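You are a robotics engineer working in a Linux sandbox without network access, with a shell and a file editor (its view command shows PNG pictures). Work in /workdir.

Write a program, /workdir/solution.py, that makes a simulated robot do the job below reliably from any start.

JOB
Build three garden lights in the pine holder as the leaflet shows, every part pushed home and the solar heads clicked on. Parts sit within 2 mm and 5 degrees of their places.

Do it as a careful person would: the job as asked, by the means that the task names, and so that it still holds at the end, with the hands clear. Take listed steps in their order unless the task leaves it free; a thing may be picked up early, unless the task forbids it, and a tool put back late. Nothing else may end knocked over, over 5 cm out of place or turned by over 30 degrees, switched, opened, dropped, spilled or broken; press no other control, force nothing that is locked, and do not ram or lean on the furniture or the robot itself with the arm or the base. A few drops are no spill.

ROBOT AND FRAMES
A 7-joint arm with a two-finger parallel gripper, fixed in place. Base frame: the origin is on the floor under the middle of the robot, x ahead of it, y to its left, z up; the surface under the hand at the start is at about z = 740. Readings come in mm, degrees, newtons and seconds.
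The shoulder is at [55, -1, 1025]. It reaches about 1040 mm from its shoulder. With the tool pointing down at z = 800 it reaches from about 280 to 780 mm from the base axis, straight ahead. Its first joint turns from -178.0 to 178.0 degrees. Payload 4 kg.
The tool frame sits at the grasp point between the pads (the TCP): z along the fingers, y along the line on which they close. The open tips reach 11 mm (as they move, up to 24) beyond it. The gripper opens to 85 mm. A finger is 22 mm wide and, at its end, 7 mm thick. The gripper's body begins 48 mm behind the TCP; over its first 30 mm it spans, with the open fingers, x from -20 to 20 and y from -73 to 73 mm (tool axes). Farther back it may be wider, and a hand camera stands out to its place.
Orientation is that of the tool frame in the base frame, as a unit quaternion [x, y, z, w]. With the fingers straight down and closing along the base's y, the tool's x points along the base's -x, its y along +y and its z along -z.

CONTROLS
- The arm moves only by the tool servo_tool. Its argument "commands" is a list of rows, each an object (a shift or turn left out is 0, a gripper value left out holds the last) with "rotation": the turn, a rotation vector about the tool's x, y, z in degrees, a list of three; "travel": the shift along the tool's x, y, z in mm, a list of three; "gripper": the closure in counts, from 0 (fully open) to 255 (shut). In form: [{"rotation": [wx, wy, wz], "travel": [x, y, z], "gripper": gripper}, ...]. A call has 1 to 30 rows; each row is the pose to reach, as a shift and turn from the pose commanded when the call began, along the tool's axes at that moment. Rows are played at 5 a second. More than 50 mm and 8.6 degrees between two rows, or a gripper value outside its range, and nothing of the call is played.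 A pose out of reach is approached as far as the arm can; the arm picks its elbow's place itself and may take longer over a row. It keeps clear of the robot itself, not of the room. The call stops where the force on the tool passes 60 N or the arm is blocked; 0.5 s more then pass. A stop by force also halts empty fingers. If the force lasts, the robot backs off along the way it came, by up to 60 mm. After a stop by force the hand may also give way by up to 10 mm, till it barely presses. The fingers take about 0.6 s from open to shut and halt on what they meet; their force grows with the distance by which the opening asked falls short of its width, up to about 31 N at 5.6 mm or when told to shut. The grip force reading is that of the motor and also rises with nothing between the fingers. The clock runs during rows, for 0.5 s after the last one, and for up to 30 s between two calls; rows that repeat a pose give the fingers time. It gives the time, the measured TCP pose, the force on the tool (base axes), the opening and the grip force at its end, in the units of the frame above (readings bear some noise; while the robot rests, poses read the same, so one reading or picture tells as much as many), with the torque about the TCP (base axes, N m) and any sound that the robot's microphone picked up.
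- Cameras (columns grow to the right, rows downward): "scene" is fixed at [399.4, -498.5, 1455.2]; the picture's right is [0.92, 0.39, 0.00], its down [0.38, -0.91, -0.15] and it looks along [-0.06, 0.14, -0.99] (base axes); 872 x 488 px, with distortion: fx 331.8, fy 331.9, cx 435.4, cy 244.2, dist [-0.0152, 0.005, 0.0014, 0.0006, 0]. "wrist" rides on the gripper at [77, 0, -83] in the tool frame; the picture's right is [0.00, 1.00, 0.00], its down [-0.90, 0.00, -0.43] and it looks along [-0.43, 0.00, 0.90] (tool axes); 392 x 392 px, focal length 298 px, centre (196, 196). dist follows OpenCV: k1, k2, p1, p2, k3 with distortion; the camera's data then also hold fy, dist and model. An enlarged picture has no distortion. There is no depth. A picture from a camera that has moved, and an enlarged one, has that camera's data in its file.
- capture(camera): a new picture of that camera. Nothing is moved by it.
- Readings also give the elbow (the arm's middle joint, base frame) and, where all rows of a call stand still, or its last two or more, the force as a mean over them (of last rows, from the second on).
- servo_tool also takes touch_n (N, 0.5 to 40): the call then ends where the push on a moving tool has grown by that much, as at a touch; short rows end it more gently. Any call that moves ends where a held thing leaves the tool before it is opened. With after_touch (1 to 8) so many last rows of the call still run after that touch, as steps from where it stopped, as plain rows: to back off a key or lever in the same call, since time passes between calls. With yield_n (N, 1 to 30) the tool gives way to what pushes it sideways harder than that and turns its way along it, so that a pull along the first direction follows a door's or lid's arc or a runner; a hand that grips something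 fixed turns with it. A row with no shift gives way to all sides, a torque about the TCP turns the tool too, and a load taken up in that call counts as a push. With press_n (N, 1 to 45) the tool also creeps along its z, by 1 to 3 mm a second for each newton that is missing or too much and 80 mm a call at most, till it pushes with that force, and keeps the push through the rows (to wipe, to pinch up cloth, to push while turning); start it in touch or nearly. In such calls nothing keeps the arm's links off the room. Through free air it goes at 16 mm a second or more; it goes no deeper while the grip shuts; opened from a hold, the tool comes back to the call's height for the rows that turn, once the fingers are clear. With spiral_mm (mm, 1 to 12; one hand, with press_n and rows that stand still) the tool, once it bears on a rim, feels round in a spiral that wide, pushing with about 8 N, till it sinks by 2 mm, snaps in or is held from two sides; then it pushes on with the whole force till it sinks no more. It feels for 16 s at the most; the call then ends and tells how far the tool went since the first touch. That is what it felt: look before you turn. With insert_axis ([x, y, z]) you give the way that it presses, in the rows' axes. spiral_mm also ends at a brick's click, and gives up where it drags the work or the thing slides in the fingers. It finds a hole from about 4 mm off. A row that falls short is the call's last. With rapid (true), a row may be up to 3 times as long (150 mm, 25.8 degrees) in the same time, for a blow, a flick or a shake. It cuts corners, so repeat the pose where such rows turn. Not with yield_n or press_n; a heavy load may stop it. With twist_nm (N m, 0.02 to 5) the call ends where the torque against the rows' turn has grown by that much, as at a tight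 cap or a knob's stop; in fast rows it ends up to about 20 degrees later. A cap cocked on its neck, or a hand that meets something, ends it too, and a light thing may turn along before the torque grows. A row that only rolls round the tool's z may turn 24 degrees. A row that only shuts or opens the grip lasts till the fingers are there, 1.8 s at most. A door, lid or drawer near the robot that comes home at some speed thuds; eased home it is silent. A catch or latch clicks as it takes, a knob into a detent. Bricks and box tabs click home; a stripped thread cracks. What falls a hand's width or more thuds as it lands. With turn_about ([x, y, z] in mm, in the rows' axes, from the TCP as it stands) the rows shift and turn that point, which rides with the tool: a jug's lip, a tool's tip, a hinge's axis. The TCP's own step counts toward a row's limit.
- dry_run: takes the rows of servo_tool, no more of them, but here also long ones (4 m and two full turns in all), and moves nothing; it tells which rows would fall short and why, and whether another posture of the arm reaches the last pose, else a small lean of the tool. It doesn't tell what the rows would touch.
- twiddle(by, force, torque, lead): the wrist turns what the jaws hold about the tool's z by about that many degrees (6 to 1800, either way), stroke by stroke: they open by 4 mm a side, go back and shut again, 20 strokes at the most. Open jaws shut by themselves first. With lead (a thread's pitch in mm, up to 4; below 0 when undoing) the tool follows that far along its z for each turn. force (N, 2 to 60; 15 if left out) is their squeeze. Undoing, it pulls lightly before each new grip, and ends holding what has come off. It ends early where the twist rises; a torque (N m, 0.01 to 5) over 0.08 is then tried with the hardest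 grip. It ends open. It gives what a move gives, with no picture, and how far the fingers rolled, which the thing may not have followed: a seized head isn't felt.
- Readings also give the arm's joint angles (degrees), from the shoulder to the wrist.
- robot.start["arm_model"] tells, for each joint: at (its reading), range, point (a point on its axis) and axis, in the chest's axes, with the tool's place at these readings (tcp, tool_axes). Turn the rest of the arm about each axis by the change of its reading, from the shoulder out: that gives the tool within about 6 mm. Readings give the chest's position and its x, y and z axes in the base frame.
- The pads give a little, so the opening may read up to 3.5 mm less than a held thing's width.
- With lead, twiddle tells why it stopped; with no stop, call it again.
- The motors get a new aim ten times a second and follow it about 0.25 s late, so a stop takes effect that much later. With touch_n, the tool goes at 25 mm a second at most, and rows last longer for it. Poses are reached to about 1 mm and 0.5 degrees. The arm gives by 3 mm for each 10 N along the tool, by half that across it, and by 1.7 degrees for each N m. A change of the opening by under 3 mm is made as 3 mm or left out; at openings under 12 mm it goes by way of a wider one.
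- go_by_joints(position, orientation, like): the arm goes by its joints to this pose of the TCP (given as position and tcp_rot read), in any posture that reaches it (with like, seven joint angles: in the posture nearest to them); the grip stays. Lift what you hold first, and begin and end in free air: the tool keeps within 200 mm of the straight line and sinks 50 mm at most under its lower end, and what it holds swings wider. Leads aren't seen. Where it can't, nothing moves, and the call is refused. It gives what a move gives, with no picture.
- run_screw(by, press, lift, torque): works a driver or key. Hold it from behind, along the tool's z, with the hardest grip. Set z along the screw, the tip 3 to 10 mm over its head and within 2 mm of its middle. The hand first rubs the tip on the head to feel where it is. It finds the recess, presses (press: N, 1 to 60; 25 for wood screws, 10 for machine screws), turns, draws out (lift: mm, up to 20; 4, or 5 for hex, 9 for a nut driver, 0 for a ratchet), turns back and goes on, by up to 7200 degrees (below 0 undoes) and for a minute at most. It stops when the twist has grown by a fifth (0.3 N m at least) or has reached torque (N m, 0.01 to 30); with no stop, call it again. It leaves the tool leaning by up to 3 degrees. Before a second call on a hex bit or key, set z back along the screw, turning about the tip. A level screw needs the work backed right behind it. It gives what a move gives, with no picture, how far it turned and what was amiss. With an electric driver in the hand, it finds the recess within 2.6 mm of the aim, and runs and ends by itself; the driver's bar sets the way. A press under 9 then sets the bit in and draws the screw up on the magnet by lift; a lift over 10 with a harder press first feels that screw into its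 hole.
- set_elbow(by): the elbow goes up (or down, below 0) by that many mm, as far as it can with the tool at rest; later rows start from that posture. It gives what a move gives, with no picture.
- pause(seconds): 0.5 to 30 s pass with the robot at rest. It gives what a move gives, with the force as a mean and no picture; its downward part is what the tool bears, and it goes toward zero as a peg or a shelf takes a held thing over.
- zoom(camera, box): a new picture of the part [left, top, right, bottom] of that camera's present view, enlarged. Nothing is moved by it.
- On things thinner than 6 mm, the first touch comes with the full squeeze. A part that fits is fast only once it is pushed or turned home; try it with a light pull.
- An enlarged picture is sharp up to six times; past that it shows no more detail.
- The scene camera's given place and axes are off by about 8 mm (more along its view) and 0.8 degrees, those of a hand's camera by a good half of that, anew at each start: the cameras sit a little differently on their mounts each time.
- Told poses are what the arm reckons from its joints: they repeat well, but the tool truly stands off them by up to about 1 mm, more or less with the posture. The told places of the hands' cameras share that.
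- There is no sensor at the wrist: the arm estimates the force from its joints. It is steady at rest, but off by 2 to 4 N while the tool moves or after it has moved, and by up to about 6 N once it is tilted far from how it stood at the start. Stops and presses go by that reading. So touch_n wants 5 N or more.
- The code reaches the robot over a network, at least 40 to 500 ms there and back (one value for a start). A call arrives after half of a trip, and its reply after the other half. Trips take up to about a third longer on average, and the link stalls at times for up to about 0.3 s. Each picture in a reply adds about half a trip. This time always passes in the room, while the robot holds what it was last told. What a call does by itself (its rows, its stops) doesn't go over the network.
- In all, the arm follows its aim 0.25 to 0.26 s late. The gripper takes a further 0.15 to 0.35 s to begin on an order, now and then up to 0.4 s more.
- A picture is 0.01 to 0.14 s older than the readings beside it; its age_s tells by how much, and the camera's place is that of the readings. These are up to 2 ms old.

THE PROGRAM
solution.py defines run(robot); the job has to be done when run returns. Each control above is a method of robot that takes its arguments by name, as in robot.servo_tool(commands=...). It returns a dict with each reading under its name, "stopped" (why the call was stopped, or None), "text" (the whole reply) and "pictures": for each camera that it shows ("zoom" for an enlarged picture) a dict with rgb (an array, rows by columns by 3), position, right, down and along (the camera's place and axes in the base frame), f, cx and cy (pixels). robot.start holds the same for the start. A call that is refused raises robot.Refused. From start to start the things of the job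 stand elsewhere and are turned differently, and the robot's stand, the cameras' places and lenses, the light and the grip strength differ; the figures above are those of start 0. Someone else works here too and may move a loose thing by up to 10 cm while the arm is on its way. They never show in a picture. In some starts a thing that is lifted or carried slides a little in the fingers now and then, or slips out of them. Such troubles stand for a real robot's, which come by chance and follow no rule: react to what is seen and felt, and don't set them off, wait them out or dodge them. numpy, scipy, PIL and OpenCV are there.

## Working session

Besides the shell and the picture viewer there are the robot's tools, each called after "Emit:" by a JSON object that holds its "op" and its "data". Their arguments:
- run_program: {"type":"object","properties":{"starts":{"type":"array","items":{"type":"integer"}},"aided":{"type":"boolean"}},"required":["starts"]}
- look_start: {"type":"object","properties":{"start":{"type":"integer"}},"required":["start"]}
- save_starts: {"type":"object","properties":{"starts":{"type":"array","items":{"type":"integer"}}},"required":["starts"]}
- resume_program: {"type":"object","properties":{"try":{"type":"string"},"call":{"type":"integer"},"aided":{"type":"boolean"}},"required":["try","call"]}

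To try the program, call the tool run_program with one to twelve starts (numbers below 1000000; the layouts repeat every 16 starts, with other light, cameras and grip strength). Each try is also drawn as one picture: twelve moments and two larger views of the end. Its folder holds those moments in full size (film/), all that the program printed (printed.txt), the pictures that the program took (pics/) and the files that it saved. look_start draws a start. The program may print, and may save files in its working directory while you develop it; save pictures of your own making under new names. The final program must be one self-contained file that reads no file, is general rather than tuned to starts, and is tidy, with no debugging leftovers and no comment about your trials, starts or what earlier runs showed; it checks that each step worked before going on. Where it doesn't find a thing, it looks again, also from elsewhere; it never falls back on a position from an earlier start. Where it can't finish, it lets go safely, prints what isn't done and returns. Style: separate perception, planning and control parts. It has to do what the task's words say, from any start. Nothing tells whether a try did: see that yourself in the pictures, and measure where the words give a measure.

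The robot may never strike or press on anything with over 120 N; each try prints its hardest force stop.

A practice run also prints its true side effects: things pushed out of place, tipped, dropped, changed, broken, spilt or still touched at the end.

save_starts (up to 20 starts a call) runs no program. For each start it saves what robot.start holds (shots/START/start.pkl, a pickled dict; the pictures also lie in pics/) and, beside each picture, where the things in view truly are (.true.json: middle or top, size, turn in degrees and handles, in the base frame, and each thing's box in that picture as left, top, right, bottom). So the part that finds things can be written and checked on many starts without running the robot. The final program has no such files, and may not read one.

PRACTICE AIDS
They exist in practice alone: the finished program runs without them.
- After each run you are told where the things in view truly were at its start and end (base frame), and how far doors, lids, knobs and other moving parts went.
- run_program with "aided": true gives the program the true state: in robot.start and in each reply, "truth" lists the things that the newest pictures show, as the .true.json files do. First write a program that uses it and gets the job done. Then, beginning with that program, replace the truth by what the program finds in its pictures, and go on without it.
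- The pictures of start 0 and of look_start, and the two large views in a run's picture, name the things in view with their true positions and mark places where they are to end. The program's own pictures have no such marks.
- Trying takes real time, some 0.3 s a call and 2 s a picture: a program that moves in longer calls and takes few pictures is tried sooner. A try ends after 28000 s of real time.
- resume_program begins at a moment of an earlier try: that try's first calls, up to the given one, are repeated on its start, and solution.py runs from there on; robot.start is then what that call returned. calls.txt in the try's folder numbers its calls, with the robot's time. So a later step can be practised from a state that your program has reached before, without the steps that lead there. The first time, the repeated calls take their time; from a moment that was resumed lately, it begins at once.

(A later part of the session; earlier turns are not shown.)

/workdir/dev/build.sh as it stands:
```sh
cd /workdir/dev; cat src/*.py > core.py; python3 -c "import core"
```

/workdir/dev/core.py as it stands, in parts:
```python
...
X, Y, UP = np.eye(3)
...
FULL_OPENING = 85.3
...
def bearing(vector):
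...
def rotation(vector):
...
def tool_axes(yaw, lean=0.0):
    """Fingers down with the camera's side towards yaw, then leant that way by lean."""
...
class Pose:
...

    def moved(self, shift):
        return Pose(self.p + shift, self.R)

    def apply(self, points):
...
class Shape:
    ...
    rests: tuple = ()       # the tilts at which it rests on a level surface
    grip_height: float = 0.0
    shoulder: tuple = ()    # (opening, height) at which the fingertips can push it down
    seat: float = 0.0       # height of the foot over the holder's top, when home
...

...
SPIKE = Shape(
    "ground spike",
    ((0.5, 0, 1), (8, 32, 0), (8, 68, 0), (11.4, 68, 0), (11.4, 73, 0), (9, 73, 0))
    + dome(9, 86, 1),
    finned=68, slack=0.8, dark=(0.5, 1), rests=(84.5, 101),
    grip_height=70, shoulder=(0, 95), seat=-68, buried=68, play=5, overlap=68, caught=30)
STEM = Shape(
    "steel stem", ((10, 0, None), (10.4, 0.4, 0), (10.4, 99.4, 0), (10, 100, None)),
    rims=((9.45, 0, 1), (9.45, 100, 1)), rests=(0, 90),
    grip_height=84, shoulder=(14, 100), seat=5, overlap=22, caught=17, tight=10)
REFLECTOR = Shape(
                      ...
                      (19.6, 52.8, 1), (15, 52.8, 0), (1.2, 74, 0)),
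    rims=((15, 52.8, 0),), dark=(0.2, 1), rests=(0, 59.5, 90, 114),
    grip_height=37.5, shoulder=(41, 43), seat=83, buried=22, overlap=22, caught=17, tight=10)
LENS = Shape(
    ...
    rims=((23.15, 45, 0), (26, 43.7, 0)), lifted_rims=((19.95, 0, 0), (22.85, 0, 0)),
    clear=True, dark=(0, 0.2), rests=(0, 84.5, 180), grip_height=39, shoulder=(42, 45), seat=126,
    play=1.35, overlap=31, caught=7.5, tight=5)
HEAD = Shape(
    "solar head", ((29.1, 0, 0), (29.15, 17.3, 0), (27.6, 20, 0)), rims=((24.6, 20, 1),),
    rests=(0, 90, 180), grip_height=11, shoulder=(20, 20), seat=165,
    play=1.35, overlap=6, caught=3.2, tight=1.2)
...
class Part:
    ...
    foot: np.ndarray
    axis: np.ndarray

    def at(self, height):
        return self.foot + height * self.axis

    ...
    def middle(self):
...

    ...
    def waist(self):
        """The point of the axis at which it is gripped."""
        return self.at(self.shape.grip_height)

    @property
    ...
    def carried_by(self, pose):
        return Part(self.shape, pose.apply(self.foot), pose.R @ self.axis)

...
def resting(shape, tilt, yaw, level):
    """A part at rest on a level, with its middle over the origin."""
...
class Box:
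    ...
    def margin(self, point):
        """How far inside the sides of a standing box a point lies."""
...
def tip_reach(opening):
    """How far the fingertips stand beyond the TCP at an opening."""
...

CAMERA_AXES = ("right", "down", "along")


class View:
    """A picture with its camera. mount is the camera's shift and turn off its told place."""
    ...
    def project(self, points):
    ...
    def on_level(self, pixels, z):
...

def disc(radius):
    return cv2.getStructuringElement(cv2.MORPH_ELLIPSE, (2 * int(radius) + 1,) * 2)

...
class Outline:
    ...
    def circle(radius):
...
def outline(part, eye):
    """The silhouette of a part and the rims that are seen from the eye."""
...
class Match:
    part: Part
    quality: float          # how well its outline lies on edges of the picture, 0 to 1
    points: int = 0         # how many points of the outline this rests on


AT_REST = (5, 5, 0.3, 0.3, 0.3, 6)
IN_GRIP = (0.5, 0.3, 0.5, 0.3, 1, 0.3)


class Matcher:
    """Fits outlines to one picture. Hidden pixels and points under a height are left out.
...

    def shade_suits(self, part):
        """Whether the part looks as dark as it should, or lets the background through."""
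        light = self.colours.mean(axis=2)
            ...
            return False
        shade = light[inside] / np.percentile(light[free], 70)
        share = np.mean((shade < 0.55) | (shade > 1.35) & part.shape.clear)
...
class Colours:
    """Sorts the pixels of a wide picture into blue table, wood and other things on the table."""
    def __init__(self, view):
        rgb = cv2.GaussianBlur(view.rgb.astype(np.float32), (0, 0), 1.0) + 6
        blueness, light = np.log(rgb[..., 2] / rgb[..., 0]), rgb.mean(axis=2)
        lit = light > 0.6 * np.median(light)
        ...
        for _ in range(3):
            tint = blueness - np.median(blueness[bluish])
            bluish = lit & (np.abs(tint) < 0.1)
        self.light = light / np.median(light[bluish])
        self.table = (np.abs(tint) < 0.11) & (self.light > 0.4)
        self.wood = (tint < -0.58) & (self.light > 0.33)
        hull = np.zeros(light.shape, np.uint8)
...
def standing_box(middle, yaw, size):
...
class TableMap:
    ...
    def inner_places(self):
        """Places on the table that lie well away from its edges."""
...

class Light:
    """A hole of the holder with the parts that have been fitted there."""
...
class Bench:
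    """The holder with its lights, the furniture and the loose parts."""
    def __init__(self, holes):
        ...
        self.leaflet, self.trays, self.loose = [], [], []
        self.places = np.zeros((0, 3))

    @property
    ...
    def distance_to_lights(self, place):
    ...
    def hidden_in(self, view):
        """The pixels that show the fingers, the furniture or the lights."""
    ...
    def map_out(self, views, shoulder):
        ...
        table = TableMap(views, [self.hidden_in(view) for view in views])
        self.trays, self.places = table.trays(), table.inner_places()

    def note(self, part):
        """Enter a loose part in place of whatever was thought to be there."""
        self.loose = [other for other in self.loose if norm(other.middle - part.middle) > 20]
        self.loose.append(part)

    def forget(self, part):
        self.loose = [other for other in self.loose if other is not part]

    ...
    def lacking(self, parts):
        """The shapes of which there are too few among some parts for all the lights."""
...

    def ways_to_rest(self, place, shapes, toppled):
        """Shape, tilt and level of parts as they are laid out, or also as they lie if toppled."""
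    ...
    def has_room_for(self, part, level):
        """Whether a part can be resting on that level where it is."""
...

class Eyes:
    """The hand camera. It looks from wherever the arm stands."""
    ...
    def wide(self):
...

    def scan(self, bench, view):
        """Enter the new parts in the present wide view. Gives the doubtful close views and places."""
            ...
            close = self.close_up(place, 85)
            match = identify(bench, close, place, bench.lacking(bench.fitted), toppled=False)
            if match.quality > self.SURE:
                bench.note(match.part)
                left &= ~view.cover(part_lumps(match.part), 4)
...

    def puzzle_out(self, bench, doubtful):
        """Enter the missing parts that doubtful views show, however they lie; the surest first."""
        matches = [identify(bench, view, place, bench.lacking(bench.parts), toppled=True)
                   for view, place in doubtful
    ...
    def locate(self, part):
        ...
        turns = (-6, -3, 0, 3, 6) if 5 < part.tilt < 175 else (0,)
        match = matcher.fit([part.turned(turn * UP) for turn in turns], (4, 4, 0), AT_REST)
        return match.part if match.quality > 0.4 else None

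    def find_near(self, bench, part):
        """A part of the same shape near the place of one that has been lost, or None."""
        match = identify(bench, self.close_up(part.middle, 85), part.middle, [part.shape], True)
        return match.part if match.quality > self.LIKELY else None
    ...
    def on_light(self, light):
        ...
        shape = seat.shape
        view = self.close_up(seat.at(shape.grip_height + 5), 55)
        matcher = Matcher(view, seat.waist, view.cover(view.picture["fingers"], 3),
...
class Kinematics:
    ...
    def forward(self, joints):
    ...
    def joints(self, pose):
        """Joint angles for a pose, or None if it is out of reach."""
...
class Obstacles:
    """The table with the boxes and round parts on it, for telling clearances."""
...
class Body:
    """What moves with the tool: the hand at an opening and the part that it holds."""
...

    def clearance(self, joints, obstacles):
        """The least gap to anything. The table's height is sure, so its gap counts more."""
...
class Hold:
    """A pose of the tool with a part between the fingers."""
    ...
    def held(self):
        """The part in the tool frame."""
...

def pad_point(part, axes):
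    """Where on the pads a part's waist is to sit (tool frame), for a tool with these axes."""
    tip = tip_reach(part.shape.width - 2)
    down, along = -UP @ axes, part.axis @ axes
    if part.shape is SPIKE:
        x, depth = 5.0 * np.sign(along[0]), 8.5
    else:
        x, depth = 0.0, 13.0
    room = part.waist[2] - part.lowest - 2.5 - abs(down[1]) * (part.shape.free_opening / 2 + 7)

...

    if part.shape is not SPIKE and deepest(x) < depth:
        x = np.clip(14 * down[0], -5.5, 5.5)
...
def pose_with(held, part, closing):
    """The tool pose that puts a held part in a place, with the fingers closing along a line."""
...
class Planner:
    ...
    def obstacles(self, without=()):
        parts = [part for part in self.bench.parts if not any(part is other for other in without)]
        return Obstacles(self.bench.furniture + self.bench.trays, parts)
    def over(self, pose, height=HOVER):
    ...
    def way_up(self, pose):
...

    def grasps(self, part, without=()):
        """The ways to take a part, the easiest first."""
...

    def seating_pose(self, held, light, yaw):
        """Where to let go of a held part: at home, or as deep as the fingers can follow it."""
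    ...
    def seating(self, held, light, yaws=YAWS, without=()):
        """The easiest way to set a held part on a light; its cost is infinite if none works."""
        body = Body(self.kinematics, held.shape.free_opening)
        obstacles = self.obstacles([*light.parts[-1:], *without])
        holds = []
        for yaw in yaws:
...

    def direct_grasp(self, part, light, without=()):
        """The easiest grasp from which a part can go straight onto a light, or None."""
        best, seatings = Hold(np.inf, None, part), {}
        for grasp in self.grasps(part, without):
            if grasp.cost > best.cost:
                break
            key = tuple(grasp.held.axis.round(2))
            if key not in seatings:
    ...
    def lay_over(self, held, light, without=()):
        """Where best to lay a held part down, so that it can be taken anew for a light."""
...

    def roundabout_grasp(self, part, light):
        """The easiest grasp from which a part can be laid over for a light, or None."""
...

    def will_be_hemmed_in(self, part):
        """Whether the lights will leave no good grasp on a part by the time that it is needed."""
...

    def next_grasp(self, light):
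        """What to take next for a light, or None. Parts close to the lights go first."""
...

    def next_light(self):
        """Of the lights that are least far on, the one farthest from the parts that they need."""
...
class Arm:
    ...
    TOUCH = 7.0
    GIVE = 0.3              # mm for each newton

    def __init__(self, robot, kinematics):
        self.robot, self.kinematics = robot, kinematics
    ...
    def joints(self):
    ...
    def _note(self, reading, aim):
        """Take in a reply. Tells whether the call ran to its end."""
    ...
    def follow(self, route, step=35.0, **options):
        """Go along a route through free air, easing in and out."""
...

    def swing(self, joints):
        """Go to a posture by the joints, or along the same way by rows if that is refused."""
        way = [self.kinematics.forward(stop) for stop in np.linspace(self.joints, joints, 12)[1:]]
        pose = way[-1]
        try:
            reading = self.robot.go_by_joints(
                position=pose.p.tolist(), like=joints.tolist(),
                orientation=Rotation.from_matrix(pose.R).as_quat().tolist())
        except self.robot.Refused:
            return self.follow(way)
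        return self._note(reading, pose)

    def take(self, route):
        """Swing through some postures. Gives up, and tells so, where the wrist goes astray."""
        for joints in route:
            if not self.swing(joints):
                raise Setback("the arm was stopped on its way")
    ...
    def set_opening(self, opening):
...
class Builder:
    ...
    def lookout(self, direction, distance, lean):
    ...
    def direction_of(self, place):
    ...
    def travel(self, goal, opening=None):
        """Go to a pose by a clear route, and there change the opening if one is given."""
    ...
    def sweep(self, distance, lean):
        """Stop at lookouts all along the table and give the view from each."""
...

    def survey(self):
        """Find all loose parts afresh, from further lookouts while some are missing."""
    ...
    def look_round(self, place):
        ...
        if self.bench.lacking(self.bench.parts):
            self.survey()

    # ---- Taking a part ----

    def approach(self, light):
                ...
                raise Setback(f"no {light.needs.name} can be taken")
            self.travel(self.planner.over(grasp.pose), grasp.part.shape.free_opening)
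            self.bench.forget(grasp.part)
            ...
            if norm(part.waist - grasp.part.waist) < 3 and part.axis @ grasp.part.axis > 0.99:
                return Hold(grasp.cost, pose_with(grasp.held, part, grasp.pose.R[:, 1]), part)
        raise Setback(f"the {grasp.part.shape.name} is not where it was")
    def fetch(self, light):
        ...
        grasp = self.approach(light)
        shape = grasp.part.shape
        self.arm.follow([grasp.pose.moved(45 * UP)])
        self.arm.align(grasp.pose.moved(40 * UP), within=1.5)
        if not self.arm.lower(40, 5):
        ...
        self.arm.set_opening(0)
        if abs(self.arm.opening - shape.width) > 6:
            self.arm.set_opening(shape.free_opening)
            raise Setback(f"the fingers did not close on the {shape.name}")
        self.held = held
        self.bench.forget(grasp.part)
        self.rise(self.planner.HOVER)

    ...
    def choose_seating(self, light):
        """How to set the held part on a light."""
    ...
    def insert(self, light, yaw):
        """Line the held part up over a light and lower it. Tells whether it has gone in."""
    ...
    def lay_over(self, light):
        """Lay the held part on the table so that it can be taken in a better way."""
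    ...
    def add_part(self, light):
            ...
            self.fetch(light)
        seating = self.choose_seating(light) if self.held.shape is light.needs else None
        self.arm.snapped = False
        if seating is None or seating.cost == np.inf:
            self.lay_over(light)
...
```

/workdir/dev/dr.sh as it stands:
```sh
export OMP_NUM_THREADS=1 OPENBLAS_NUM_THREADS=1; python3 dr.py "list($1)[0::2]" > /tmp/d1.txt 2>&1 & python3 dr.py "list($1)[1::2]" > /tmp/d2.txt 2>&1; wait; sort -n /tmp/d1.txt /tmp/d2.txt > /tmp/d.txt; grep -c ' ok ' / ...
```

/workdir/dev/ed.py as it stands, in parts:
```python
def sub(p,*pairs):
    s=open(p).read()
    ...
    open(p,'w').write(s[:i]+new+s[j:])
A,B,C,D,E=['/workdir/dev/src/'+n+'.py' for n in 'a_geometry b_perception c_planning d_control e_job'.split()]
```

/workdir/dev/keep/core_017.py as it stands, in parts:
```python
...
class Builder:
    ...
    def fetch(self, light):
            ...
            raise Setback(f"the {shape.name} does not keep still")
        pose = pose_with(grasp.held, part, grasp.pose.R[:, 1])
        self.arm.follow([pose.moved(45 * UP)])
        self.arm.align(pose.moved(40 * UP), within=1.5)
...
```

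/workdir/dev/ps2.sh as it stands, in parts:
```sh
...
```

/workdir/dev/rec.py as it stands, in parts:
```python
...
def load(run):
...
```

```bash
cd /workdir/dev; cp core.py keep/core_021.py
cat > /tmp/e.py <<'EOF'
import sys;sys.path.insert(0,'/workdir/dev')
from ed import *
sub(A,
("    grip_height: float = 0.0\n","    reversible: bool = False\n    grips: tuple = (0,)     # heights at which it can be gripped; it is fitted by the first\n"),
("grip_height=70,","grips=(70, 84),"),
("rims=((9.45, 0, 1), (9.45, 100, 1)), rests=(0, 90),\n    grip_height=84,","rims=((9.45, 0, 1), (9.45, 100, 1)), rests=(0, 90), reversible=True,\n    grips=(84, 50, 95),"),
("    grip_height=37.5, shoulder=(41, 43), seat=83, buried=22, overlap=22, caught=17, tight=10)","    shoulder=(41, 43), seat=83, buried=22, overlap=22, caught=17, tight=10)"),
("rests=(0, 59.5, 90, 114),","rests=(0, 59.5, 90, 114), grips=(37.5, 9),"),
("grip_height=39, shoulder=(42, 45), seat=126,\n    play","grips=(39, 6), shoulder=(42, 45), seat=126,\n    play"),
("grip_height=11,","grips=(11,),"),
("    axis: np.ndarray\n\n    def at","    axis: np.ndarray\n    grip: int = 0           # which of the shape's grips is meant\n\n    def at"),
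("""        return self.at(self.shape.grip_height)
""","""        return self.at(self.shape.grips[self.grip])

    @property
    def width(self):
        \"\"\"Its diameter at the waist.\"\"\"
        radii, heights, _ = zip(*self.shape.profile)
        return 2 * np.interp(self.shape.grips[self.grip], heights, radii)
"""),
("""    def moved(self, shift):
        return replace(self, foot""","""    def is_at(self, other):
        return norm(self.middle - other.middle) < 20

    def by_each_grip(self):
        \"\"\"The part as it stands or, if it has toppled, once for each place to grip it at.\"\"\"
        if self.tilt < 4:
            return [replace(self, grip=0)]
        ends = [self] + [Part(self.shape, self.top, -self.axis)] * self.shape.reversible
        return [replace(end, grip=grip) for end in ends for grip in range(len(self.shape.grips))]

    def moved(self, shift):
        return replace(self, foot"""),
("return Part(self.shape, pose.apply(self.foot), pose.R @ self.axis)","return replace(self, foot=pose.apply(self.foot), axis=pose.R @ self.axis)"),
)
sub(B,
("""        self.loose = [other for other in self.loose if norm(other.middle - part.middle) > 20]
        self.loose.append(part)""","""        self.forget(part)
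        self.loose.append(part)"""),
("if other is not part]","if not other.is_at(part)]"),
("seat.at(shape.grip_height + 5)","seat.waist + 5 * UP"),
)
sub(C,
("    part: Part\n\n    @property\n    def held","    part: Part\n    opening: float = FULL_OPENING       # with which the fingers come down round it\n\n    @property\n    def held"),
("def pad_point(part, axes):","def pad_point(part, axes, opening):"),
("tip_reach(part.shape.width - 2)","tip_reach(part.width - 2)"),
("""    if part.shape is SPIKE:
        x, depth = 5.0 * np.sign(along[0]), 8.5
    else:
        x, depth = 0.0, 13.0
""","""    by_collar = part.shape is SPIKE and part.grip == 0
    x, depth = (5.0 * np.sign(along[0]), 8.5) if by_collar else (0.0, 13.0)
"""),
("(part.shape.free_opening / 2 + 7)","(opening / 2 + 7)"),
("if part.shape is not SPIKE and deepest","if not by_collar and deepest"),
("if not any(part is other for other in without)]","if not any(map(part.is_at, without))]"),
)
between(C,"    def grasps(self","    def seating_pose",'''    def grasps(self, part, without=(), snug=False):
        """The ways to take a part, the easiest first. Snug ones leave the fingers little room."""
        if 4 < part.tilt < 176:
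            yaws = bearing(part.axis) + np.array([0, 180])
            choices = product(yaws, range(-60, 61, 3), (0, -10, 10, -20, 20))
        else:
            choices = product(self.YAWS, range(-42, 50, 7), (0,))
        obstacles = self.obstacles([part, *without])
        holds = []
        for part, (yaw, lean, roll) in product(part.by_each_grip(), choices):
            opening = part.width + 9 if snug else part.shape.free_opening
            axes = rotation(roll * part.axis) @ tool_axes(yaw, lean)
            point = pad_point(part, axes, opening)
            if point is None:
                continue
            hold = Hold(0.3 * abs(lean) + 0.004 * lean ** 2 + 4 * abs(roll) + 15 * part.grip,
                        Pose(part.waist - axes @ point, axes), part, opening)
            body = Body(self.kinematics, opening)
            if body.has_room_for(hold.held):
                cost = hold.cost + body.cost(self.way_up(hold.pose), obstacles)
                holds.append(replace(hold, cost=cost))
        return sorted((hold for hold in holds if hold.cost < np.inf), key=lambda hold: hold.cost)

''')
sub(C,
("""    def clearance(self, joints, obstacles):""","""    def has_room_for(self, held):
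        \"\"\"Whether a part between the fingers stays clear of the rest of the hand.\"\"\"
        return Obstacles([], [held]).clearance(self.spheres[self.spheres[:, 3] > 1]) > 1

    def clearance(self, joints, obstacles):"""),
("""        body = Body(self.kinematics, held.shape.free_opening)
        obstacles = self.obstacles([*light.parts[-1:], *without])
""","""        if held.shape is not light.needs or held.grip:
            return Hold(np.inf, None, held)
        body = Body(self.kinematics, held.shape.free_opening)
        obstacles = self.obstacles([*light.parts[-1:], *without])
"""),
("def direct_grasp(self, part, light, without=()):","def direct_grasp(self, part, light, without=(), snug=False):"),
("in self.grasps(part, without):","in self.grasps(part, without, snug):"),
("key = tuple(grasp.held.axis.round(2))","key = (grasp.part.grip, *grasp.held.axis.round(2))"),
)
between(C,"    def roundabout_grasp","    def will_be_hemmed_in",'''    def roundabout_grasp(self, part, light, snug=False, limit=DEAD_END):
        """The easiest grasp from which a part can be laid over for a light, or None."""
        tried = set()
        for grasp in self.grasps(part, snug=snug):
            key = (grasp.part.grip, *(grasp.held.axis * 4).round())
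            if key not in tried and self.lay_over(grasp.held, light, [part]).cost < limit:
                return grasp
            tried.add(key)
        return None

    def in_the_way(self, part):
        """The loose parts that leave no grasp on another; as few of the nearest as need go."""
        near = sorted((other for other in self.bench.loose if not other.is_at(part)),
                      key=lambda other: -norm(other.middle - part.middle))[-5:]
        if not self.grasps(part, near, snug=True):
            return []
        for other in list(near):
            fewer = [each for each in near if each is not other]
            if self.grasps(part, fewer, snug=True):
                near = fewer
        return near

''')
between(C,"    def next_grasp","    def next_light",'''    def options(self, light):
        """Lists of grasps that lead on with a light, from the plainest to the last resort."""
        parts = [part for part in self.bench.loose if part.shape is light.needs]
        yield [self.roundabout_grasp(part, light) for part in self.bench.loose
               if part not in parts and self.will_be_hemmed_in(part)]
        for snug in (False, True):
            yield [self.direct_grasp(part, light, snug=snug) for part in parts]
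            yield [self.roundabout_grasp(part, light, snug) for part in parts]
        yield [self.roundabout_grasp(part, light, True, np.inf) for part in parts]
        blocking = [other for part in parts for other in self.in_the_way(part)]
        for snug in (False, True):
            yield [self.roundabout_grasp(part, light, snug) for part in blocking]

    def next_grasp(self, light):
        """What to take next for a light, or None. Parts close to the lights go first."""
        def rank(grasp):
            return min(self.bench.distance_to_lights(grasp.part.middle), self.CLOSE), grasp.cost

        for grasps in self.options(light):
            if any(grasps):
                return min(filter(None, grasps), key=rank)
        return None

''')
sub(E,
("self.travel(self.planner.over(grasp.pose), grasp.part.shape.free_opening)","self.travel(self.planner.over(grasp.pose), grasp.opening)"),
("return Hold(grasp.cost, pose_with(grasp.held, part, grasp.pose.R[:, 1]), part)","pose = pose_with(grasp.held, part, grasp.pose.R[:, 1])\n                return replace(grasp, pose=pose, part=part)"),
("""        if abs(self.arm.opening - shape.width) > 6:
            self.arm.set_opening(shape.free_opening)""","""        if abs(self.arm.opening - held.width) > 6:
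            self.arm.set_opening(grasp.opening)"""),
("self.choose_seating(light) if self.held.shape is light.needs else None","self.choose_seating(light)"),
("if seating is None or seating.cost == np.inf:","if seating.cost == np.inf:"),
)
between(D,"    def swing(self","    def take(self",'''    def swing(self, joints):
        """Go to a posture by the joints. If that is refused, try with the elbow a little aside
        of it, and lastly go the same way by rows."""
        way = [self.kinematics.forward(stop) for stop in np.linspace(self.joints, joints, 12)[1:]]
        pose = way[-1]
        for aside in (0, -12, -24):
            try:
                reading = self.robot.go_by_joints(
                    position=pose.p.tolist(), like=(joints + aside * self.SWIVEL).tolist(),
                    orientation=Rotation.from_matrix(pose.R).as_quat().tolist())
            except self.robot.Refused:
                continue
            return self._note(reading, pose)
        return self.follow(way)

''')
sub(D,("    GIVE = 0.3              # mm for each newton\n","    GIVE = 0.3              # mm for each newton\n    SWIVEL = np.array([0.8, 0, 1, 0, 0, 0, 0])      # moves the elbow aside, but hardly the hand\n"))
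EOF
python3 /tmp/e.py && ./build.sh; grep -n "grip_height\|def cur" *.py | grep -v "^core" | cut -c1-220; time sh dr.sh "[2,6,11,12,14,19,20,23,27,29,33,35,62,64,72,74,86,88,89,97,99,113,120,123,129,135,140,141,153,157]"; grep ' ok ' /tmp/d.txt | sed -E 's/ a-?[0-9]+ h.*ng/ ng/'
```

```text
rp.py:6:def curl(l):
shp.py:10:def cur(p): return Part(SH[p.shape.name],p.foot,p.axis)
25
19 FAIL L3 stem t90 r639 a88 h[67, 68] ah169 nb72 tray-138 ng0 2s
88 FAIL L8 pike t84 r515 a-21 h[359, 156] ah-74 nb142 tray-14 ng0 1s
99 FAIL L3 base t60 r650 a-78 h[169, 53] ah-7 nb109 tray-36 ng0 2s
123 FAIL L11 head t90 r531 a-7 h[-184, -36] ah-101 nb999 tray-55 ng0 1s
135 FAIL L7 pike t101 r571 a-98 h[-81, -45] ah-14 nb147 tray-111 ng0 [base g52 l27 t60] 5s
2 ok L2 base t114 r644 ng74 [base g56 l33 t90] 31/17 28s
6 ok L6 head t180 r645 ng204 [head g14 l37 t90] 36/33 33s
11 ok L11 lens t180 r499 ng291 [lens g31 l37 t84] 31/20 47s
12 ok L12 lens t180 r585 ng41 [lens g63 l38 t84] 32/20 35s
14 ok L14 lens t180 r496 ng110 [lens g33 l34 t84] 32/24 39s
20 ok L4 head t180 r598 ng222 [head g13 l37 t90] 36/29 29s
23 ok L7 lens t180 r503 ng282 [lens g31 l30 t84] 29/29 27s
27 ok L11 stem t90 r620 ng12 [stem g60 l34 t90] 32/12 25s
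29 ok L13 pike t84 r467 ng10 [pike g115 l75 t84] 75/69 24s
33 ok L1 head t180 r541 ng231 [head g12 l39 t90] 38/26 29s
35 ok L3 head t180 r776 ng63 [head g16 l37 t90] 36/27 28s
62 ok L14 pike t101 r640 ng27 [pike g78 l78 t84] 78/58 33s
64 ok L0 stem t90 r534 ng129 59/17 1s
72 ok L8 lens t180 r635 ng8 [lens g32 l1000 t180] [lens g33 l29 t84] 27/22 73s
74 ok L10 lens t180 r587 ng231 [lens g47 l28 t84] 26/19 36s
86 ok L6 head t180 r532 ng22 [head g27 l37 t90] 36/33 21s
89 ok L9 pike t101 r700 ng0 [stem g5 l1 t0] [pike g58 l86 t101] 86/78 11s
97 ok L1 lens t180 r472 ng152 [lens g32 l31 t84] 29/18 25s
113 ok L1 head t180 r492 ng24 [head g32 l38 t90] 37/25 26s
120 ok L8 stem t90 r644 ng53 39/31 1s
129 ok L1 stem t90 r672 ng22 162/90 1s
140 ok L12 pike t101 r558 ng18 [pike g50 l82 t84] 77/55 29s
141 ok L13 head t180 r703 ng126 [head g15 l40 t90] 39/37 36s
153 ok L9 lens t180 r689 ng204 [lens g33 l28 t84] 26/20 33s
157 ok L13 lens t180 r455 ng30 [lens g153 l30 t84] 28/22 43s
real	6m49.716s
user	12m13.809s
sys	0m0.289s
```

```bash
cd /workdir/dev; cat idl.py te.py rp.py shp.py | cut -c1-260; grep -c identify ../runs/019_start66/log.txt; grep 'identify True' ../runs/019_start69/log.txt | head -5 | cut -c1-200; grep 'identify True' ../runs/019_start64/log.txt | head -5 | cut -c1-200; (sh ps2.sh > /tmp/ps2.txt 2>&1 &)
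```

```text
"""replay identify on stored close-ups of loose parts: idl.py shape runs"""
from te import *
for run in runs(sys.argv[2:]):
    P={d['n']:d for d in load(run)};o=[]
    for name,n,m,a,r in events(run):
        if name!='identify' or r is None or sys.argv[1] not in r.shape.name: continue
        d=P[n];v=mkview(d,m);B=Bench(np.array([[0,2000,815.],[110,2000,815],[220,2000,815]]));x=identify(B,v,a[0],[LENS,HEAD],False);t=truth_of(d,cur(r))
        o.append('%s q%.2f e%.1f'%(x.part.shape.name[-4:],x.quality,norm(x.part.middle-t['centre'])))
    print(run,*o)
"""te.py kinds shape runs: perception vs truth"""
from shp import *
def truth_of(d,p):
    T=[t for t in d['truth'] or [] if t['name']==p.shape.name]
    return min(T,key=lambda t:norm(p.middle-t['centre']),default=None)
def runs(A): return [g.split('/')[-1] for a in A for g in sorted(glob.glob(f'../runs/{a}*'))]
if __name__=='__main__':
  for run in runs(sys.argv[3:]):
    P={d['n']:d for d in load(run)};print(run);last=None
    for name,n,m,a,r in events(run):
        if name not in sys.argv[1].split(',') or r is None or sys.argv[2] not in r.shape.name: continue
        d=P[n];w=lambda p:cur(p).carried_by(pose_of(d)) if name=='in_hand' else cur(p)
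        t=truth_of(d,w(r))
        if t is None: print(n,'no truth');continue
        e=w(r).middle-t['centre']
        if last is not None and norm(last-t['centre'])<20: continue
        last=np.array(t['centre'])
        print(' ',n,name,r.shape.name.split()[-1],'err',e.round(1),'prior err',(w(a[0]).middle-t['centre']).round(1) if isinstance(a[0],Part) else '','tilt %.0f/%s'%(w(r).tilt,t.get('tilt')),t['size'],d['read']['opening'])
"""rp.py kinds shape runs: replay Eyes methods on stored pictures against truth"""
from te import *
class FE(Eyes):
    def __init__(s,d,m): s.d,s.mount=d,m
    def close_up(s,place,reach,in_tool=False): return mkview(s.d,s.mount,in_tool)
def curl(l):
    L=Light(l.hole);L.parts=[cur(p) for p in l.parts];return L
def conv(x): return cur(x) if isinstance(x,Part) else curl(x) if isinstance(x,Light) else x
Q=[];r0=Matcher.refine
def rf(s,*a): r=r0(s,*a);Q.append(r);return r
Matcher.refine=rf
def replay(kinds,shape,R):
  for run in runs(R):
    P={d['n']:d for d in load(run)};E=events(run)
    for e0,(name,n,m,a,r) in zip(E,E[1:]):
        if name not in kinds: continue
        a=[conv(x) for x in a];sh=a[0].shape if isinstance(a[0],Part) else a[0].needs
        if shape not in sh.name: continue
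        d=P[n];Q.clear();r=getattr(FE(d,m),name)(*a);r=r[0] if isinstance(r,tuple) else r
        if r is None: yield run,n,name,sh,None,max(q.quality for q in Q),0,0;continue
        q=[x.quality for x in Q if x.part.foot is r.foot][0]
        w=r.carried_by(pose_of(d)) if name=='in_hand' else r;t=truth_of(d,w)
        if t is not None and (name!='in_hand' or d['read']['opening']<sh.width+5): yield run,n,name,sh,w.middle-t['centre'],q,w.tilt,t.get('tilt')
if __name__=='__main__':
    D=collections.defaultdict(list)
    for run,n,name,sh,e,q,tl,tt in replay(sys.argv[1].split(','),sys.argv[2],sys.argv[3:]):
        if e is None or abs(e).max()>1.6: print(run,n,name,sh.name,e,'q%.2f tilt %.0f/%s'%(q,tl,tt))
        if e is not None: D[name,sh.name].append([*e,q])
    for k in sorted(D): A=np.array(D[k]);print(*k,len(A),'mean',A[:,:3].mean(0),'sd',A[:,:3].std(0),'q',np.percentile(A[:,3],[0,50]))
"""edge residuals by edge class"""
from t1 import *
import collections,glob
def events(run):
    E=[]
    with open(f'../runs/{run}/events.pkl','rb') as f:
        while True:
            try: E.append(pickle.load(f))
            except EOFError: return E
def cur(p): return Part(SH[p.shape.name],p.foot,p.axis)
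def mkview(d,m,tool=False):
    T=ORIGIN if tool else Pose(pose_of(d).p,View(d).pose.R@CAMERA.R.T)
    return View(dict(d,position=T.apply(CAMERA.p),fingers=finger_lumps(T,d['read']['opening']),**dict(zip(CAMERA_AXES,(T.R@CAMERA.R).T))),m)
def collect(runs,kinds):
    D=collections.defaultdict(list)
    for run in runs:
        P={d['n']:d for d in load(run)}
        for name,n,m,a,r in events(run):
            if name not in kinds or r is None: continue
            p=cur(r);v=mkview(P[n],m)
            if p.shape is not SPIKE and name!='on_light':
                if p.tilt>3: continue
                z=752 if p.shape is STEM else 740
                top=v.on_level(v.project(p.top),z+p.shape.length);p=Part(p.shape,np.r_[top[:2],z],UP)
            M=Matcher(v,p.middle,v.cover(v.picture['fingers'],3));p=M.fit([p],(2,2,0),(5,5,.02,.02,.02,3)).part
            e,_=M.visible(p);o,s=M.offsets(e,1.0);h=(e.points-p.foot)@p.axis;rad=e.points-p.foot-np.outer(h,p.axis);rr=norm(rad,axis=1)
            px,ac=e.in_picture(v);sl=v.lookup(M.slopes[M.FINE],px);u,w=ac.T[...,None]
            sq=edge_strength(sl[:,0]*u+sl[:,1]*w,e.contrast);sk=np.abs(sl[:,1]*u-sl[:,0]*w).mean(-1);vote=np.maximum(sq-1.5*sk,0)/(abs(sq)+.06)
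            pts=[q[:2] for q in p.shape.profile+p.shape.rims];hs=[q[1] for q in p.shape.profile]
            for i in range(len(h)):
                k=[q for q in pts if abs(q[0]-rr[i])+abs(q[1]-h[i])<.01]
                key=('c',round(k[0][1],1),round(k[0][0],1)) if k else ('s',round(hs[np.searchsorted(hs,h[i])-1],1),0)
                D[(p.shape.name,)+key].append((o[i],s[i],e.normals[i]@rad[i]/rr[i],e.normals[i]@p.axis,vote[i],sq[i]))
    for k in sorted(D):
        A=np.array(D[k]);w=A[:,1].copy()
        if len(A)<12: continue
        for _ in range(5):
            J=A[:,2:4];x=np.linalg.solve((J.T*w)@J+np.diag([.01,.3 if k[1]=='c' else 1e3]),(J.T*w)@A[:,0]);r=A[:,0]-J@x;w=A[:,1]/(1+(r/.2)**2)
        print(k[0].split()[-1],*k[1:],'n',len(A),'dr,dh',x,'mad %.2f vote %.2f slope %.2f'%(np.median(abs(r)),A[:,4].mean(),np.median(A[:,5])))
if __name__=='__main__': collect([g.split('/')[-1] for a in sys.argv[2:] for g in glob.glob(f'../runs/{a}*')],sys.argv[1].split(','))
623
  = identify True [657.3 -82.5 770. ] -> q0.00None  0.0s
  = identify True [700.4 -75.7 770. ] -> q0.54<stem m[716.7 -75.4 750.4] t90.0 y1> stem90:0.54 stem0:0.22 1.0s
  = identify True [658.  -67.4 770. ] -> q0.42<stem m[687.4 -75.9 750.4] t90.0 y1> stem90:0.42 stem0:0.19 0.8s
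  = identify True [744.6 -73.8 770. ] -> q0.52<stem m[714.5 -75.4 750.4] t89.9 y1> stem90:0.52 stem0:0.34 0.6s
  = identify True [695.4 -76.6 770. ] -> q0.53<stem m[716.2 -75.6 750.4] t90.0 y1> stem90:0.53 stem0:0.23 0.7s
  = identify True [  69.8 -816.9  777. ] -> q0.19<base m[ 104.8 -795.4  763.9] t90.0 y138> base90:0.19 base60:0.19 base114:0.16 1.6s
  = identify True [ 133.1 -782.9  770. ] -> q0.72<base m[ 131.3 -786.6  764.2] t114.3 y-153> base114:0.72 base60:0.42 base90:0.37 1.5s
```

```bash
cd /workdir/dev; cat viz.py | cut -c1-200; cat > /tmp/t.py <<'EOF'
import sys;sys.path.insert(0,'/workdir/dev')
from te import *
out=[]
for run,cnt in (('019_start69',2),('019_start66',4)):
    P={d['n']:d for d in load(run)};seen=[]
    for name,n,m,a,r in events(run):
        if name=='identify' and a[1] and r is not None and r.tilt>80 and all(norm(r.middle-s)>(0.6 if cnt==2 else 30) for s in seen) and len(seen)<cnt:
            seen.append(r.middle);v=mkview(P[n],m);im=v.rgb.copy();p=cur(r)
            for x in v.project(outline(p,v.pose.p).points)[::2]: cv2.circle(im,tuple(int(round(t)) for t in x),0,(255,0,0),-1)
            out.append(im);print(run,n,p.middle,im.shape)
while len(out)<6: out.append(0*out[0])
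cv2.imwrite('/tmp/m.png',np.vstack([np.hstack(out[:3]),np.hstack(out[3:])])[...,::-1])
EOF
rm -f /tmp/m.png; python3 /tmp/t.py
```

```text
from core import *
def draw(view,parts,k=2,hidden=None,crop=None,cols=None,text=None):
    im=cv2.resize(np.clip(view.rgb,0,255).astype(np.uint8),None,fx=k,fy=k,interpolation=cv2.INTER_CUBIC)
    if hidden is not None:
        c,_=cv2.findContours(cv2.resize(hidden.astype(np.uint8),None,fx=k,fy=k,interpolation=0),cv2.RETR_LIST,cv2.CHAIN_APPROX_NONE);cv2.drawContours(im,c,-1,(255,255,0),1)
    for i,p in enumerate(parts):
        e=p if isinstance(p,Outline) else outline(p,view.pose.p)
        for u,v in (view.project(e.points)+.5)*k-.5:
            if abs(u)<1e4 and abs(v)<1e4: cv2.circle(im,(int(round(u*16)),int(round(v*16))),14,cols[i] if cols else (255,0,0),-1,cv2.LINE_AA,4)
    if crop is not None:
        u,v=(view.project(crop[0])+.5)*k;h=crop[1]*view.scale(crop[0])*k
        im=cv2.getRectSubPix(im,(int(2*h),int(2*h)),(float(u),float(v)))
    if text: cv2.putText(im,text,(4,16),0,.55,(255,255,0),1,cv2.LINE_AA)
    return im
def drawbox(im,view,b,col=(255,0,0),k=1):
    c=(view.project(b.corners())+.5)*k-.5
    for i in range(8):
        for j in range(i):
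            if bin(i^j).count('1')==1: cv2.line(im,tuple(np.rint(c[i]).astype(int)),tuple(np.rint(c[j]).astype(int)),col,1)
019_start69 200 [716.69 -75.39 750.38] (392, 392, 3)
019_start69 202 [714.52 -75.4  750.42] (392, 392, 3)
019_start66 275 [ 576.49 -127.26  762.43] (392, 392, 3)
019_start66 349 [ 494.06 -224.77  762.4 ] (392, 392, 3)
019_start66 370 [ 161.59 -657.72  772.37] (392, 392, 3)
019_start66 1095 [ 549.81 -103.97  762.39] (392, 392, 3)
```

View /tmp/m.png

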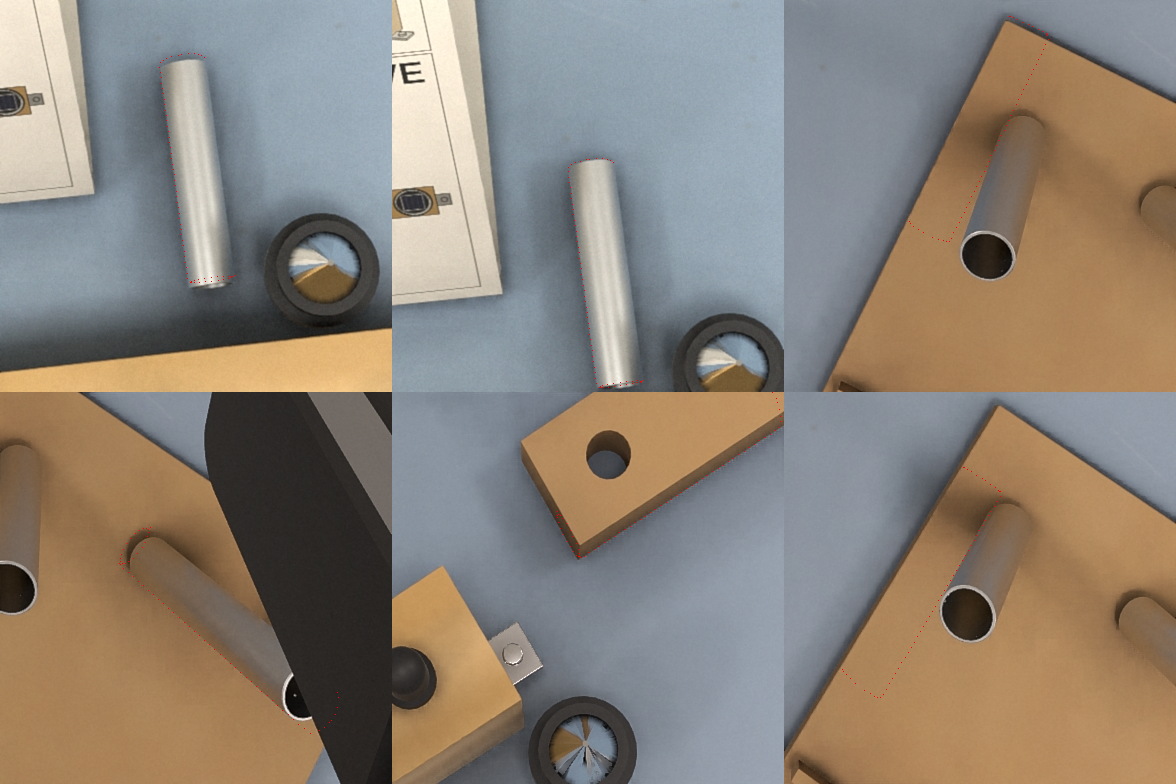

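```bash
cd /workdir/dev; cat > /tmp/e.py <<'EOF'
import sys;sys.path.insert(0,'/workdir/dev')
from ed import *
sub(A,
("""    @property
    def lowest(self):""","""    @property
    def is_propped(self):
        \"\"\"Whether it can only keep its tilt by leaning on something.\"\"\"
        return all(abs(self.tilt - tilt) > 3 for tilt in self.shape.rests + (90,))

    @property
    def lowest(self):"""))
sub(B,
("AT_REST = (5, 5, 0.3, 0.3, 0.3, 6)\n","AT_REST = (5, 5, 0.3, 0.3, 0.3, 6)\nASLANT = (5, 5, 2, 6, 6, 6)\n"),
('''    def shade_suits(self, part):
        """Whether the part looks as dark as it should, or lets the background through."""''',
'''    def colour_suits(self, part, table_blueness):
        """Whether the part looks as dark or as clear as it should, and not like wood."""'''),
("""        shade = light[inside] /""","""        tint = np.median(blueness_of(self.colours[inside])) - table_blueness
        if tint < WOOD_TINT and part.tilt > 45 and not part.shape.clear:
            return False
        shade = light[inside] /"""),
("def disc(radius):","""def blueness_of(rgb):
    return np.log((rgb[..., 2] + 6) / (rgb[..., 0] + 6))


def disc(radius):"""),
('CAMERA_AXES = ("right", "down", "along")\n','CAMERA_AXES = ("right", "down", "along")\nWOOD_TINT = -0.58           # wood is less blue than the table by at least this\n'),
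("""(0, 0), 1.0) + 6
        blueness, light = np.log(rgb[..., 2] / rgb[..., 0]), rgb.mean(axis=2)""","""(0, 0), 1.0)
        blueness, light = blueness_of(rgb), rgb.mean(axis=2) + 6"""),
("""            tint = blueness - np.median(blueness[bluish])
""","""            self.table_blueness = np.median(blueness[bluish])
            tint = blueness - self.table_blueness
"""),
("(tint < -0.58)","(tint < WOOD_TINT)"),
("        self.places = np.zeros((0, 3))\n","        self.missed = []        # parts as they were thought to lie when a grasp came to nothing\n        self.places = np.zeros((0, 3))\n        self.table_blueness = 0.0\n"),
("        self.trays, self.places = table.trays(), table.inner_places()\n","        self.trays, self.places = table.trays(), table.inner_places()\n        self.table_blueness = np.median([Colours(view).table_blueness for view in views])\n"),
("class Light:","LAID_OUT, TOPPLED, PROPPED = range(3)       # ever wider guesses at how loose parts rest\n\n\nclass Light:"),
)
between(B,"    def ways_to_rest","class Eyes",'''    def ways_to_rest(self, place, shapes, manner):
        """Shape, tilt and level of parts that rest near a place in some manner."""
        def tilts(shape):
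            return {LAID_OUT: {0} & set(shape.rests), TOPPLED: shape.rests,
                    PROPPED: range(10, 91 if shape.reversible else 171, 10)}[manner]

        trays = [tray for tray in self.trays if tray.margin(place) > -60]
        levels = [tray.top for tray in trays]
        if all(tray.margin(place) < 35 for tray in trays):
            levels.append(TABLE_Z)
        ways = [(shape, tilt, level) for shape, level in product(shapes, levels)
                for tilt in tilts(shape)]
        if TABLE_Z + BOARD_HEIGHT in levels:
            ways += [(shape, 90, TABLE_Z + CRADLE_HEIGHT - SPIKE.radius) for shape in shapes
                     if shape is SPIKE or shape is STEM and manner == TOPPLED]
        return ways

    def has_room_for(self, part, level):
        """Whether a part can be resting on that level where it is."""
        on_tray = any(tray.margin(part.middle) > 0 for tray in self.trays)
        return ((part.is_propped or (level > TABLE_Z) == on_tray)
                and not any(map(part.is_at, self.loose)))

    def doubt(self, part):
        """What counts against a match, for the grasps that came to nothing on just such a one."""
        return min(0.12, sum(0.06 for other in self.missed
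                             if other.shape is part.shape and norm(other.middle - part.middle) < 6
                             and abs(other.tilt - part.tilt) < 10))


def identify(bench, view, place, shapes, manner):
    """The best match for a loose part of one of the shapes at about a place in a close view."""
    matcher = Matcher(view, place, bench.hidden_in(view))
    best = Match(None, 0.0)
    for shape, tilt, level in bench.ways_to_rest(place, shapes, manner):
        yaws = np.arange(0, 360, 5 if shape.length > 90 else 10) if tilt % 180 else [0]
        guesses = [resting(shape, tilt, yaw, level) for yaw in yaws]
        height = (guesses[0].middle[2] + guesses[0].waist[2]) / 2
        shift = view.on_level(view.project(place), height) * LEVEL
        match = matcher.fit([guess.moved(shift) for guess in guesses], (33, 33, 0),
                            ASLANT if manner == PROPPED else AT_REST)
        match = replace(match, quality=match.quality - bench.doubt(match.part))
        if (match.quality > best.quality and bench.has_room_for(match.part, level)
                and matcher.colour_suits(match.part, bench.table_blueness)):
            best = match
    return best


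''')
sub(B,
("    def scan(self, bench, view):","    def scan(self, bench, view, manner):"),
("""bench.lacking(bench.fitted), toppled=False)
            if match.quality > self.SURE:
""","""bench.lacking(bench.fitted), LAID_OUT)
            if match.quality > self.SURE:
                if manner != LAID_OUT:
                    match = identify(bench, close, place, [match.part.shape], manner)
"""),
('''    def puzzle_out(self, bench, doubtful):
        """Enter the missing parts that doubtful views show, however they lie; the surest first."""
        matches = [identify(bench, view, place, bench.lacking(bench.parts), toppled=True)''',
'''    def puzzle_out(self, bench, doubtful, manner):
        """Enter the missing parts that doubtful views show, the surest first."""
        matches = [identify(bench, view, place, bench.lacking(bench.parts), manner)'''),
("for turn in turns], (4, 4, 0), AT_REST)","for turn in turns], (4, 4, 0),\n                            ASLANT if part.is_propped else AT_REST)"),
("part.middle, [part.shape], True)","part.middle, [part.shape], TOPPLED)"),
)
between(E,"    def survey","    # ---- Taking",'''    def survey(self, manner):
        """Find all loose parts afresh, from further lookouts while some are missing."""
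        self.travel(self.lookout(self.direction_of(self.arm.pose.p), *self.LOOKOUTS[0]))
        self.bench.loose, all_doubtful = [], []
        for distance, lean in self.LOOKOUTS:
            views, doubtful = [], []
            for view in self.sweep(distance, lean):
                views.append(view)
                doubtful += self.eyes.scan(self.bench, view, manner)
            self.eyes.puzzle_out(self.bench, doubtful, TOPPLED)
            if not self.bench.lacking(self.bench.parts):
                return
            self.bench.map_out(views, self.kinematics.shoulder)
            all_doubtful += doubtful
        self.eyes.puzzle_out(self.bench, all_doubtful, PROPPED)

    def look_round(self, place):
        """Find the loose parts near a place afresh, and all of them if one is then missing."""
        self.travel(self.lookout(self.direction_of(place), *self.LOOKOUTS[0]), FULL_OPENING)
        self.bench.loose = [part for part in self.bench.loose
                            if norm((part.middle - place)[:2]) > 150]
        doubtful = self.eyes.scan(self.bench, self.eyes.wide(), TOPPLED)
        self.eyes.puzzle_out(self.bench, doubtful, TOPPLED)
        if self.bench.lacking(self.bench.parts):
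            self.survey(TOPPLED)

''')
sub(E,("            self.survey()\n","            self.survey(LAID_OUT)\n"),
("""        shape = grasp.part.shape
        self.arm.follow([grasp.pose.moved(45 * UP)])""","""        shape = grasp.part.shape
        self.bench.missed.append(grasp.part)
        self.arm.follow([grasp.pose.moved(45 * UP)])"""),
("""        self.held = held
        self.bench.forget""","""        self.held = held
        self.bench.missed.pop()
        self.bench.forget"""))
EOF
python3 /tmp/e.py; sleep 200; cat /tmp/ps2.txt
```

```text
0 93/64 94/61 95/60 1/0 1/0 0/0 0/0 12/2 60/2 28/4 0/0 3/0 5/0 1/1 3/0 gap15 27s
1 96/67 100/75 97/72 0/0 0/0 3/0 0/0 3/0 16/5 6/0 0/0 0/0 (t2) 26/6 (t15) 0/0 1/0 gap12 40s
2 98/61 102/72 116/81 1/0 1/0 0/0 9/0 5/1 7/2 0/0 0/0 0/0 7/0 0/0 3/0 gap18 20s
3 94/58 94/68 94/68 1/0 3/0 6/1 1/0 1/0 15/3 9/1 0/0 0/0 3/1 3/0 14/4 gap20 18s
4 88/55 89/63 89/63 3/0 3/0 6/1 4/0 0/0 8/1 29/6 (t6) 0/0 7/1 47/4 1/0 1/0 gap7 26s
5 88/62 89/64 89/51 0/0 0/0 3/0 14/2 0/0 17/5 42/6 (t3) 15/3 0/0 1/1 1/0 3/0 gap4 20s
6 91/62 92/59 93/59 4/1 3/0 4/0 33/7 (t2) 1/0 0/0 0/0 0/0 15/4 1/0 1/1 7/1 gap14 15s
7 [lay base g19 <hold c27 <[653.8 -61.4 769.8] yaw75 lean-45> <base m[652.  -68.  763.2] t59.5 y75>>] 91/59 91/58 91/58 4/1 1/0 0/0 15/3 18/6 53/30 0/0 3/0 6/1 3/0 3/0 7/1 gap20 16s
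8 93/65 94/60 93/65 1/0 1/0 0/0 0/0 15/4 [lay base g12 <hold c28 <[ 146.4 -518.   769.9] yaw-75 lean48> <base m[ 148.  -524.   763.9] t90.0 y-75>>] 28/18 0/0 0/0 20/5 1/1 3/0 6/1 gap19 24s
9 94/66 94/68 95/70 3/0 4/0 6/1 0/0 0/0 7/1 6/0 0/0 4/0 14/4 0/0 1/1 gap15 22s
10 92/59 95/55 94/67 1/0 2/0 3/0 0/0 0/0 0/0 7/0 0/0 6/1 22/6 2/0 3/0 gap17 27s
11 95/62 96/68 94/67 3/0 6/1 10/2 10/2 0/0 3/0 0/0 0/0 0/0 9/2 0/0 1/1 gap20 26s
12 94/56 103/77 95/71 1/0 0/0 3/0 8/1 3/0 0/0 0/0 1/0 3/0 1/0 1/0 2/0 gap19 20s
13 94/71 104/82 110/82 0/0 0/0 0/0 34/3 0/0 11/3 0/0 0/0 3/0 1/0 1/0 3/0 gap19 13s
14 93/62 99/71 98/70 0/0 0/0 3/0 29/7 3/0 49/1 0/0 0/0 1/0 1/0 1/0 3/0 gap19 13s
15 117/73 114/77 118/99 1/0 1/0 0/0 16/0 0/0 11/3 16/4 0/0 0/0 4/0 7/1 7/1 gap11 16s
```

```bash
cd /workdir/dev; cat > /tmp/e.py <<'EOF'
import sys;sys.path.insert(0,'/workdir/dev')
from ed import *
sub(B,("part.middle, [part.shape], TOPPLED)","part.middle, [part.shape],\n                         PROPPED if part.is_propped else TOPPLED)"))
EOF
python3 /tmp/e.py; ./build.sh; cat > /tmp/t.py <<'EOF'
import sys;sys.path.insert(0,'/workdir/dev')
from te import *
import time,dbg
run='019_start66';L=load(run);P={d['n']:d for d in L};k=0
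tb=np.median([Colours(View(d)).table_blueness for d in L if d['cam']=='wrist'][:5]);print(tb)
for name,n,m,a,r in events(run):
    if name!='identify' or not a[1]: continue
    d=P[n];T=[t for t in d['truth'] if t['name']=='steel stem' and 10<(t.get('tilt') or 0)<80 and norm((t['centre']-a[0])[:2])<35]
    ph=n in(275,370,1095)
    if not ph and (not T or k>5): continue
    B=Bench(np.array([[0,2000,815.],[110,2000,815],[220,2000,815]]));B.trays=[standing_box(a[0],0,(200,200,22 if n==370 else 12))];B.table_blueness=tb
    v=mkview(d,m);t=time.time();x=identify(B,v,a[0],[STEM],PROPPED);y=identify(B,v,a[0],[STEM],TOPPLED);k+=not ph
    print(n,dbg.fmt(x),dbg.fmt(y),[(t['centre'],t['tilt']) for t in T],round(time.time()-t))
EOF
python3 /tmp/t.py
```

```text
0.13359413
275 q0.68<stem m[ 554.7 -134.5  799.5] t28.4 y141> q0.40<stem m[ 539.1 -120.9  802. ] t0.0 y-81> [([551.0, -132.0, 802.0], 23)] 6
276 q0.83<stem m[ 507.6 -209.8  800.8] t22.6 y-143> q0.49<stem m[ 495.6 -218.4  802. ] t0.3 y-52> [([507.0, -209.0, 802.0], 22)] 6
279 q0.66<stem m[ 510.5 -207.7  799.9] t28.4 y-143> q0.35<stem m[ 507.1 -210.7  772. ] t90.0 y-141> [([507.0, -209.0, 802.0], 22)] 6
289 q0.63<stem m[ 555.9 -134.1  799.8] t28.9 y145> q0.39<stem m[ 539.3 -119.9  802. ] t0.2 y93> [([551.0, -132.0, 802.0], 23)] 6
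291 q0.52<stem m[ 511.1 -206.5  801.5] t20.3 y-144> q0.30<stem m[ 522.8 -198.   802. ] t0.0 y-17> [([507.0, -209.0, 802.0], 22)] 6
299 q0.66<stem m[ 553.6 -134.8  800. ] t28.9 y135> q0.37<stem m[ 555.8 -130.6  772. ] t90.0 y-60> [([551.0, -132.0, 802.0], 23)] 7
301 q0.65<stem m[ 471.7 -246.1  800.6] t10.1 y-50> q0.40<stem m[ 493.8 -220.7  802. ] t0.2 y32> [([507.0, -209.0, 802.0], 22)] 7
370 q0.27<stem m[ 170.4 -650.5  810.2] t30.6 y55> q0.23<stem m[ 183.2 -622.5  812. ] t0.1 y73> [] 5
1095 q0.66<stem m[ 555.5 -126.8  800.9] t20.4 y111> q0.37<stem m[ 550.6 -110.5  802. ] t0.1 y13> [([557.0, -128.0, 802.0], 23)] 6
```

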